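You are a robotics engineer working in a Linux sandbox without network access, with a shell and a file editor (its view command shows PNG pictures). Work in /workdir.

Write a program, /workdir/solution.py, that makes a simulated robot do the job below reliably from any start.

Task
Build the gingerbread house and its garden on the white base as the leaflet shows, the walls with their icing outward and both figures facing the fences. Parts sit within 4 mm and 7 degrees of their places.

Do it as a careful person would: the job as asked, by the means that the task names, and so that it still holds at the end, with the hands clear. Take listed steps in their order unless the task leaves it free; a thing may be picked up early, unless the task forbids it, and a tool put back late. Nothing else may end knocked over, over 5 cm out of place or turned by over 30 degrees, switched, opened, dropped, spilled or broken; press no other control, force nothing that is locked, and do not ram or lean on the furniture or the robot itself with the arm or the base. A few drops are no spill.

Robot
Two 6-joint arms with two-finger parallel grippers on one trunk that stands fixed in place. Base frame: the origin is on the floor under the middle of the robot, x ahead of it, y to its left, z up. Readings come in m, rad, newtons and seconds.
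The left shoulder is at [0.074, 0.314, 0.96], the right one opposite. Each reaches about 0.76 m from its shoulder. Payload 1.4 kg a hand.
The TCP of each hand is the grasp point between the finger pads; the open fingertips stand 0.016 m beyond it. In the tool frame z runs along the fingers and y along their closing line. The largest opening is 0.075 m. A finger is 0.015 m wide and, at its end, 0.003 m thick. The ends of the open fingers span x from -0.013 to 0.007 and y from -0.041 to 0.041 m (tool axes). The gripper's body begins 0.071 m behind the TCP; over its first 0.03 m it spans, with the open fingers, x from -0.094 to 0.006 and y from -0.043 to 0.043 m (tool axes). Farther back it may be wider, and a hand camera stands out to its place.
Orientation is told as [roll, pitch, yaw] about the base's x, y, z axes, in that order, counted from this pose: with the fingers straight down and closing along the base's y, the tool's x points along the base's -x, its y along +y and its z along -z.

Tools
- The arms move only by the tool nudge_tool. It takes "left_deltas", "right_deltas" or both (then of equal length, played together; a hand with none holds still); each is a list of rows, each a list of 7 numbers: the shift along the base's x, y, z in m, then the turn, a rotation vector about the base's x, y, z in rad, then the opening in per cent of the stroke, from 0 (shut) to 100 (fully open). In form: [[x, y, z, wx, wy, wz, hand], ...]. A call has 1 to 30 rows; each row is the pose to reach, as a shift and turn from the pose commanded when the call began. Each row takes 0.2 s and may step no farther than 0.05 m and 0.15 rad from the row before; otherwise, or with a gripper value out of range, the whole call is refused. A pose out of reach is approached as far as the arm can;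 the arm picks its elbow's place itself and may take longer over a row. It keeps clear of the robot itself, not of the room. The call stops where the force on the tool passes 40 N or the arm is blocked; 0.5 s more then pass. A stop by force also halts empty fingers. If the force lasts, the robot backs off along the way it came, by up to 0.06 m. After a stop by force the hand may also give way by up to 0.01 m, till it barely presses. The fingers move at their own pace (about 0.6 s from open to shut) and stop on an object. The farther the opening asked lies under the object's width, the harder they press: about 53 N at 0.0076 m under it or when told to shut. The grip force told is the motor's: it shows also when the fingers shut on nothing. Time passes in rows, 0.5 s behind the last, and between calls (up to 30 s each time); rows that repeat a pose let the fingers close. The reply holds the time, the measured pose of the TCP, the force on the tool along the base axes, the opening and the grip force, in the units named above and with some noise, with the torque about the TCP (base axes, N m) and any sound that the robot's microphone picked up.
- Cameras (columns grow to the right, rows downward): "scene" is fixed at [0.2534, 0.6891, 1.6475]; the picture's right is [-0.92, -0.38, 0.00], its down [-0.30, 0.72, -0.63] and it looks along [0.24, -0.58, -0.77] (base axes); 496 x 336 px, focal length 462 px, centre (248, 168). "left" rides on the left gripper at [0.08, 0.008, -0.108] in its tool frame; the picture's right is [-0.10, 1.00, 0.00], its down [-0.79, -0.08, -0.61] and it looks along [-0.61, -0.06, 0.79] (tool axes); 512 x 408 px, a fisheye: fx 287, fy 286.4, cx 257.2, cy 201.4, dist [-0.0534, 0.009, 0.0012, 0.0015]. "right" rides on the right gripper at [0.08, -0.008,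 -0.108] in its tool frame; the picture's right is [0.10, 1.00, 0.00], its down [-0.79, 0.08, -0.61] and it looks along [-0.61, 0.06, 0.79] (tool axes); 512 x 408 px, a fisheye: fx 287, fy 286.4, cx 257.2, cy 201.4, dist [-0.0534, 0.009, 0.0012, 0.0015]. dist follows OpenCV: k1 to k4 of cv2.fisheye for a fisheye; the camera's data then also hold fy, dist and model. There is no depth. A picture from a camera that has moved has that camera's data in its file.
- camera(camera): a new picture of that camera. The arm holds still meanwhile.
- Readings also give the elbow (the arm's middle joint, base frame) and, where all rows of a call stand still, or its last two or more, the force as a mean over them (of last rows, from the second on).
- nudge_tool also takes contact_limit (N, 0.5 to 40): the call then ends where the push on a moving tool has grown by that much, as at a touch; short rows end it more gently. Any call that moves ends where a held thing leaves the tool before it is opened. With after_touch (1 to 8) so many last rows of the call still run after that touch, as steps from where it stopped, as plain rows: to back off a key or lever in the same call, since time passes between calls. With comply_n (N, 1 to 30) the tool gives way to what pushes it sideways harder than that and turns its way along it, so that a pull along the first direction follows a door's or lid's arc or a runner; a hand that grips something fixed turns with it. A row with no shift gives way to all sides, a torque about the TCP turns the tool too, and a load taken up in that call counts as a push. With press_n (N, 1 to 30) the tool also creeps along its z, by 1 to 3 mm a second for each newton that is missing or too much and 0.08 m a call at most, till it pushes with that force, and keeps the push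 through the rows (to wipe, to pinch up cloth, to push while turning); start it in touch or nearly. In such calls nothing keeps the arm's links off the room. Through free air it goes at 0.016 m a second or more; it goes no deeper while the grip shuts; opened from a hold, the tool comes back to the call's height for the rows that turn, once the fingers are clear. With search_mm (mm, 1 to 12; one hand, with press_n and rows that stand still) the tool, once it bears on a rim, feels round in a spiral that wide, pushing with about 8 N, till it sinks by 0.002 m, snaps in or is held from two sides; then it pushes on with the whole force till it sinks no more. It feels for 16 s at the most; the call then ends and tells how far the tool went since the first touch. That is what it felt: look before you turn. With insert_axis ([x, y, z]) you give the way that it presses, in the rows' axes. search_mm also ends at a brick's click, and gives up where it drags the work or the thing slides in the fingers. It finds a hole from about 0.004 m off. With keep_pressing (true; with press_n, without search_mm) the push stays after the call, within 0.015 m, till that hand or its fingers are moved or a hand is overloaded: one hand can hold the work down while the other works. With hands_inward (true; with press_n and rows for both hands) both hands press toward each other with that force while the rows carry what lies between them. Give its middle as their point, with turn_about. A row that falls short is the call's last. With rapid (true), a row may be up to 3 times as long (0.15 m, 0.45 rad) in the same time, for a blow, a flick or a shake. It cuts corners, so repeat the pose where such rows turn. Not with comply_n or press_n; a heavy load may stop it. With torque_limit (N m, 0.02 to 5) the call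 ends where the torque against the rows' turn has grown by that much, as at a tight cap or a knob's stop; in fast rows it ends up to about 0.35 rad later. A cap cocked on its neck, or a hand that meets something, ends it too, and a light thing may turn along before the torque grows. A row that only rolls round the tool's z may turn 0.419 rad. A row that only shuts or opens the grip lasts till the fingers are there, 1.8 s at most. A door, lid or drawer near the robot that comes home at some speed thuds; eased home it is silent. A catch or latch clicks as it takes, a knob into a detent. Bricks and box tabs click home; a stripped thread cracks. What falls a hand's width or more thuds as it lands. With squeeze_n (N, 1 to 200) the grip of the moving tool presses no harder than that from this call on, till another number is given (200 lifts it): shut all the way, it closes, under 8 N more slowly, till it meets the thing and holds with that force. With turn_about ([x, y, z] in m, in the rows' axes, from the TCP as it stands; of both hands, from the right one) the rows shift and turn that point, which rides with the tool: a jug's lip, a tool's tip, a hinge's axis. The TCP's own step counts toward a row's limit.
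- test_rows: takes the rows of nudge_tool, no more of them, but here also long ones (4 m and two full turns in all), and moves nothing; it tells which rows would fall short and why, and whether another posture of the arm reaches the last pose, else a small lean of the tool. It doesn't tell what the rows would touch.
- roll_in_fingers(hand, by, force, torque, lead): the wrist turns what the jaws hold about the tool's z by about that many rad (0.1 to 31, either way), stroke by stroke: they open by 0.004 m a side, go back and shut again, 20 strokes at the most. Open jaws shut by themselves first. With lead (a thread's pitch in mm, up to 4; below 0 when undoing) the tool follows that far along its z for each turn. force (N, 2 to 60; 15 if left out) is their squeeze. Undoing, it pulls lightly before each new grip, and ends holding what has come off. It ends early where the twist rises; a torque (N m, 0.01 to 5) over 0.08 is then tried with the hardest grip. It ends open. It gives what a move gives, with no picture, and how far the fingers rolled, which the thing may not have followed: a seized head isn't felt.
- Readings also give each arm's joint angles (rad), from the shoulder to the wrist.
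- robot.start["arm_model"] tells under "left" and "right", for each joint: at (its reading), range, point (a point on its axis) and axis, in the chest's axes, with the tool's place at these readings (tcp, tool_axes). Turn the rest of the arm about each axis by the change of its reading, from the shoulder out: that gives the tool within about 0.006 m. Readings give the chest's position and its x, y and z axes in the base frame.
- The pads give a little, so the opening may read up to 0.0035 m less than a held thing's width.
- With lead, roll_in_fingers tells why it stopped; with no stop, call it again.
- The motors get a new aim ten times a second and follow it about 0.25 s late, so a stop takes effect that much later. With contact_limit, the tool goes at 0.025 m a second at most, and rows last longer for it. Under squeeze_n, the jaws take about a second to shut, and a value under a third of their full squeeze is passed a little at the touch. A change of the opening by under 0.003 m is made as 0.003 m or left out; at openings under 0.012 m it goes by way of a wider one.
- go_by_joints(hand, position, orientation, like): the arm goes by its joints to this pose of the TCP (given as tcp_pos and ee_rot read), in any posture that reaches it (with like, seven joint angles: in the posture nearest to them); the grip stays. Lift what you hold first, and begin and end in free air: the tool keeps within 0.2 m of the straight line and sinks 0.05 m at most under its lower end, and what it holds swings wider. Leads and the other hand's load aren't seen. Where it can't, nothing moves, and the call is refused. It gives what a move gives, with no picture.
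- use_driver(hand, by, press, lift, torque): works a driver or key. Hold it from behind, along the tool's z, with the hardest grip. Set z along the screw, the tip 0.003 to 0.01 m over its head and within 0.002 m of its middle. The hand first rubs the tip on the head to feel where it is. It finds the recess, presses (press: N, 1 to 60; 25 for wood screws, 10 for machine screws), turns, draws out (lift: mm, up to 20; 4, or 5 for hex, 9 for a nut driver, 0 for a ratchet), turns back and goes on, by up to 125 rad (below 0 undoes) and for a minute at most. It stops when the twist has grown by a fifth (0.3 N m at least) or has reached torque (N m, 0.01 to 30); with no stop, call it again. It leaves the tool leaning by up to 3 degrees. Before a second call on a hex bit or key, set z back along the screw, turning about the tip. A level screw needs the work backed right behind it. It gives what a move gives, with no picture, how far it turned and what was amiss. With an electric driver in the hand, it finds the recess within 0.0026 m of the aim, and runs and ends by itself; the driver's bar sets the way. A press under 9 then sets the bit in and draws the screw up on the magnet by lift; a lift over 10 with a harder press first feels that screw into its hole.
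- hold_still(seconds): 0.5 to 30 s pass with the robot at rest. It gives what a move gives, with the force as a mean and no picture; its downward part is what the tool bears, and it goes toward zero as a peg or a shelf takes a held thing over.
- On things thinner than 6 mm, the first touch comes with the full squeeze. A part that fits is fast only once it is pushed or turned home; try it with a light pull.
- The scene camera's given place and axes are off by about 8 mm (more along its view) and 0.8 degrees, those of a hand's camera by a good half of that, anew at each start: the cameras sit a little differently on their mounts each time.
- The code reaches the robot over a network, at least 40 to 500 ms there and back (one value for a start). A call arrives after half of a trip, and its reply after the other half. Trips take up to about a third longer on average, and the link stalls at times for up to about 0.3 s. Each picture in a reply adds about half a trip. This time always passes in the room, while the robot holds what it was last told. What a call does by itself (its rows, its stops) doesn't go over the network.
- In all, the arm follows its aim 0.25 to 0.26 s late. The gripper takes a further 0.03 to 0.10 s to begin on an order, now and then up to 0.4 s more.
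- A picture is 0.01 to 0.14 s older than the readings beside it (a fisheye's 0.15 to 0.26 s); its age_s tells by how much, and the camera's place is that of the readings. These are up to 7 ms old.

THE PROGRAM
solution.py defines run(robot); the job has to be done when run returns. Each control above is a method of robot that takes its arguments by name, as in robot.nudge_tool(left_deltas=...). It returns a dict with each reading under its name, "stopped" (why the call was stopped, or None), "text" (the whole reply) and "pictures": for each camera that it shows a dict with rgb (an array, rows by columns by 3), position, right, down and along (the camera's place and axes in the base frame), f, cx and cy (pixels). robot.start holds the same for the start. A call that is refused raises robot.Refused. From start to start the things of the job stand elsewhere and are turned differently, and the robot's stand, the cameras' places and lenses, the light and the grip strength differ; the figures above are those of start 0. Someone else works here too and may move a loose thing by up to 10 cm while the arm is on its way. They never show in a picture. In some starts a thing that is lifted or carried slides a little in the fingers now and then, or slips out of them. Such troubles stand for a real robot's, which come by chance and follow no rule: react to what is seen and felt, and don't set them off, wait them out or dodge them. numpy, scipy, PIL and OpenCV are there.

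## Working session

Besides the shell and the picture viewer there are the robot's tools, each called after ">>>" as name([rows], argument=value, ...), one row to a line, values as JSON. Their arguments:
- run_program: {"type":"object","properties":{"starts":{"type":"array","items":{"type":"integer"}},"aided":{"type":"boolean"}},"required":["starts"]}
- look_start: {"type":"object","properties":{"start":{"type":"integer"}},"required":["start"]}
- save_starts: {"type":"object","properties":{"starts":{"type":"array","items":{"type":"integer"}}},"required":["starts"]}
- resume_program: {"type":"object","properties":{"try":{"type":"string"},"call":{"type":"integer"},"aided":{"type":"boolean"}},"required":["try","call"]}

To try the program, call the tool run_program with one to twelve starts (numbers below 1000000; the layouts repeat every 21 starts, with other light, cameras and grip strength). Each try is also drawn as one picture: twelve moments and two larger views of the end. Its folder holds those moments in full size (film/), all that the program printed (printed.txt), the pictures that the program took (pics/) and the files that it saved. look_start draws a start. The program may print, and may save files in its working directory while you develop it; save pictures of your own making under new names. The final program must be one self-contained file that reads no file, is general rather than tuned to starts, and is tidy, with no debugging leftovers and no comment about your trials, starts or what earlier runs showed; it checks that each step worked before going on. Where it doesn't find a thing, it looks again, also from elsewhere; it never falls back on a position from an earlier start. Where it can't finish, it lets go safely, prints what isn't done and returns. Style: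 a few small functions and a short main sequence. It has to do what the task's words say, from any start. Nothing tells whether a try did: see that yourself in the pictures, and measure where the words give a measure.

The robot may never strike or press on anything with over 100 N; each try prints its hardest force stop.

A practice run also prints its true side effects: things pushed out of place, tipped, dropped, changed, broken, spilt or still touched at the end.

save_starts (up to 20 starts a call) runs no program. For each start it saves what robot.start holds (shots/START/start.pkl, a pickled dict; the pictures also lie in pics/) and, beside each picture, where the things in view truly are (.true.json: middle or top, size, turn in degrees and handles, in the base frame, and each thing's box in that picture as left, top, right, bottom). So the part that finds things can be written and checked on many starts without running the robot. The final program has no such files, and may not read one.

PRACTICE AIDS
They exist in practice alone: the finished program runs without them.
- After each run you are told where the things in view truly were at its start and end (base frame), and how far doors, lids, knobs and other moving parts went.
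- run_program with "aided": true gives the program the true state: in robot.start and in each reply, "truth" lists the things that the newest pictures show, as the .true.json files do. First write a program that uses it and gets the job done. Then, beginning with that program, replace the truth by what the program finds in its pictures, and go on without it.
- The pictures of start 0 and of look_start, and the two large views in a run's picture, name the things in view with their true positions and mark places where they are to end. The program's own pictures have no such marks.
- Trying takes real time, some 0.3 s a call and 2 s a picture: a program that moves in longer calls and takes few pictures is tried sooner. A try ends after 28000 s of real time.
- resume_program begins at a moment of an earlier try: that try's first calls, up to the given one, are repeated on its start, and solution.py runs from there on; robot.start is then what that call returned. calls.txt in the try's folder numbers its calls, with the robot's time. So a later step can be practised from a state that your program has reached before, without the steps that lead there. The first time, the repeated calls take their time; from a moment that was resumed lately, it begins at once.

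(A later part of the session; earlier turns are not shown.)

View /workdir/tmp/raw.png

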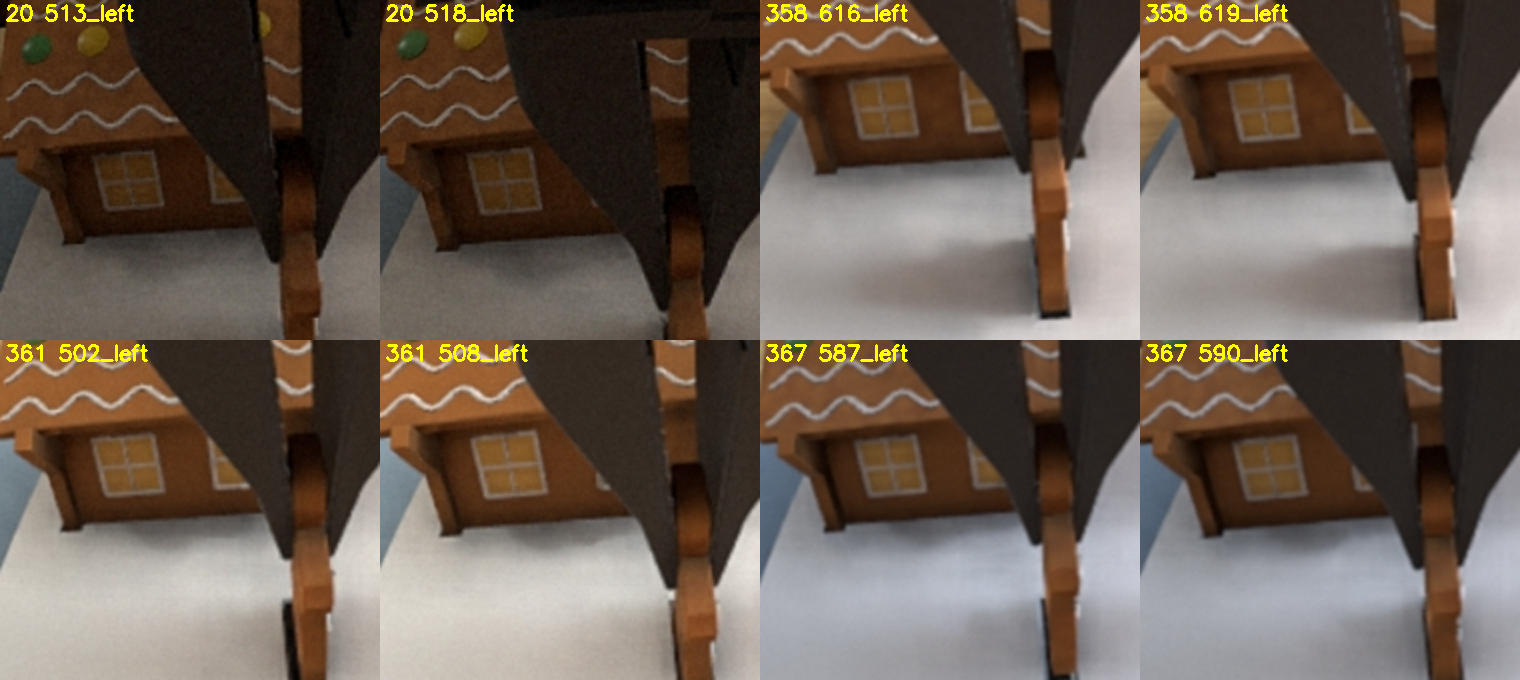

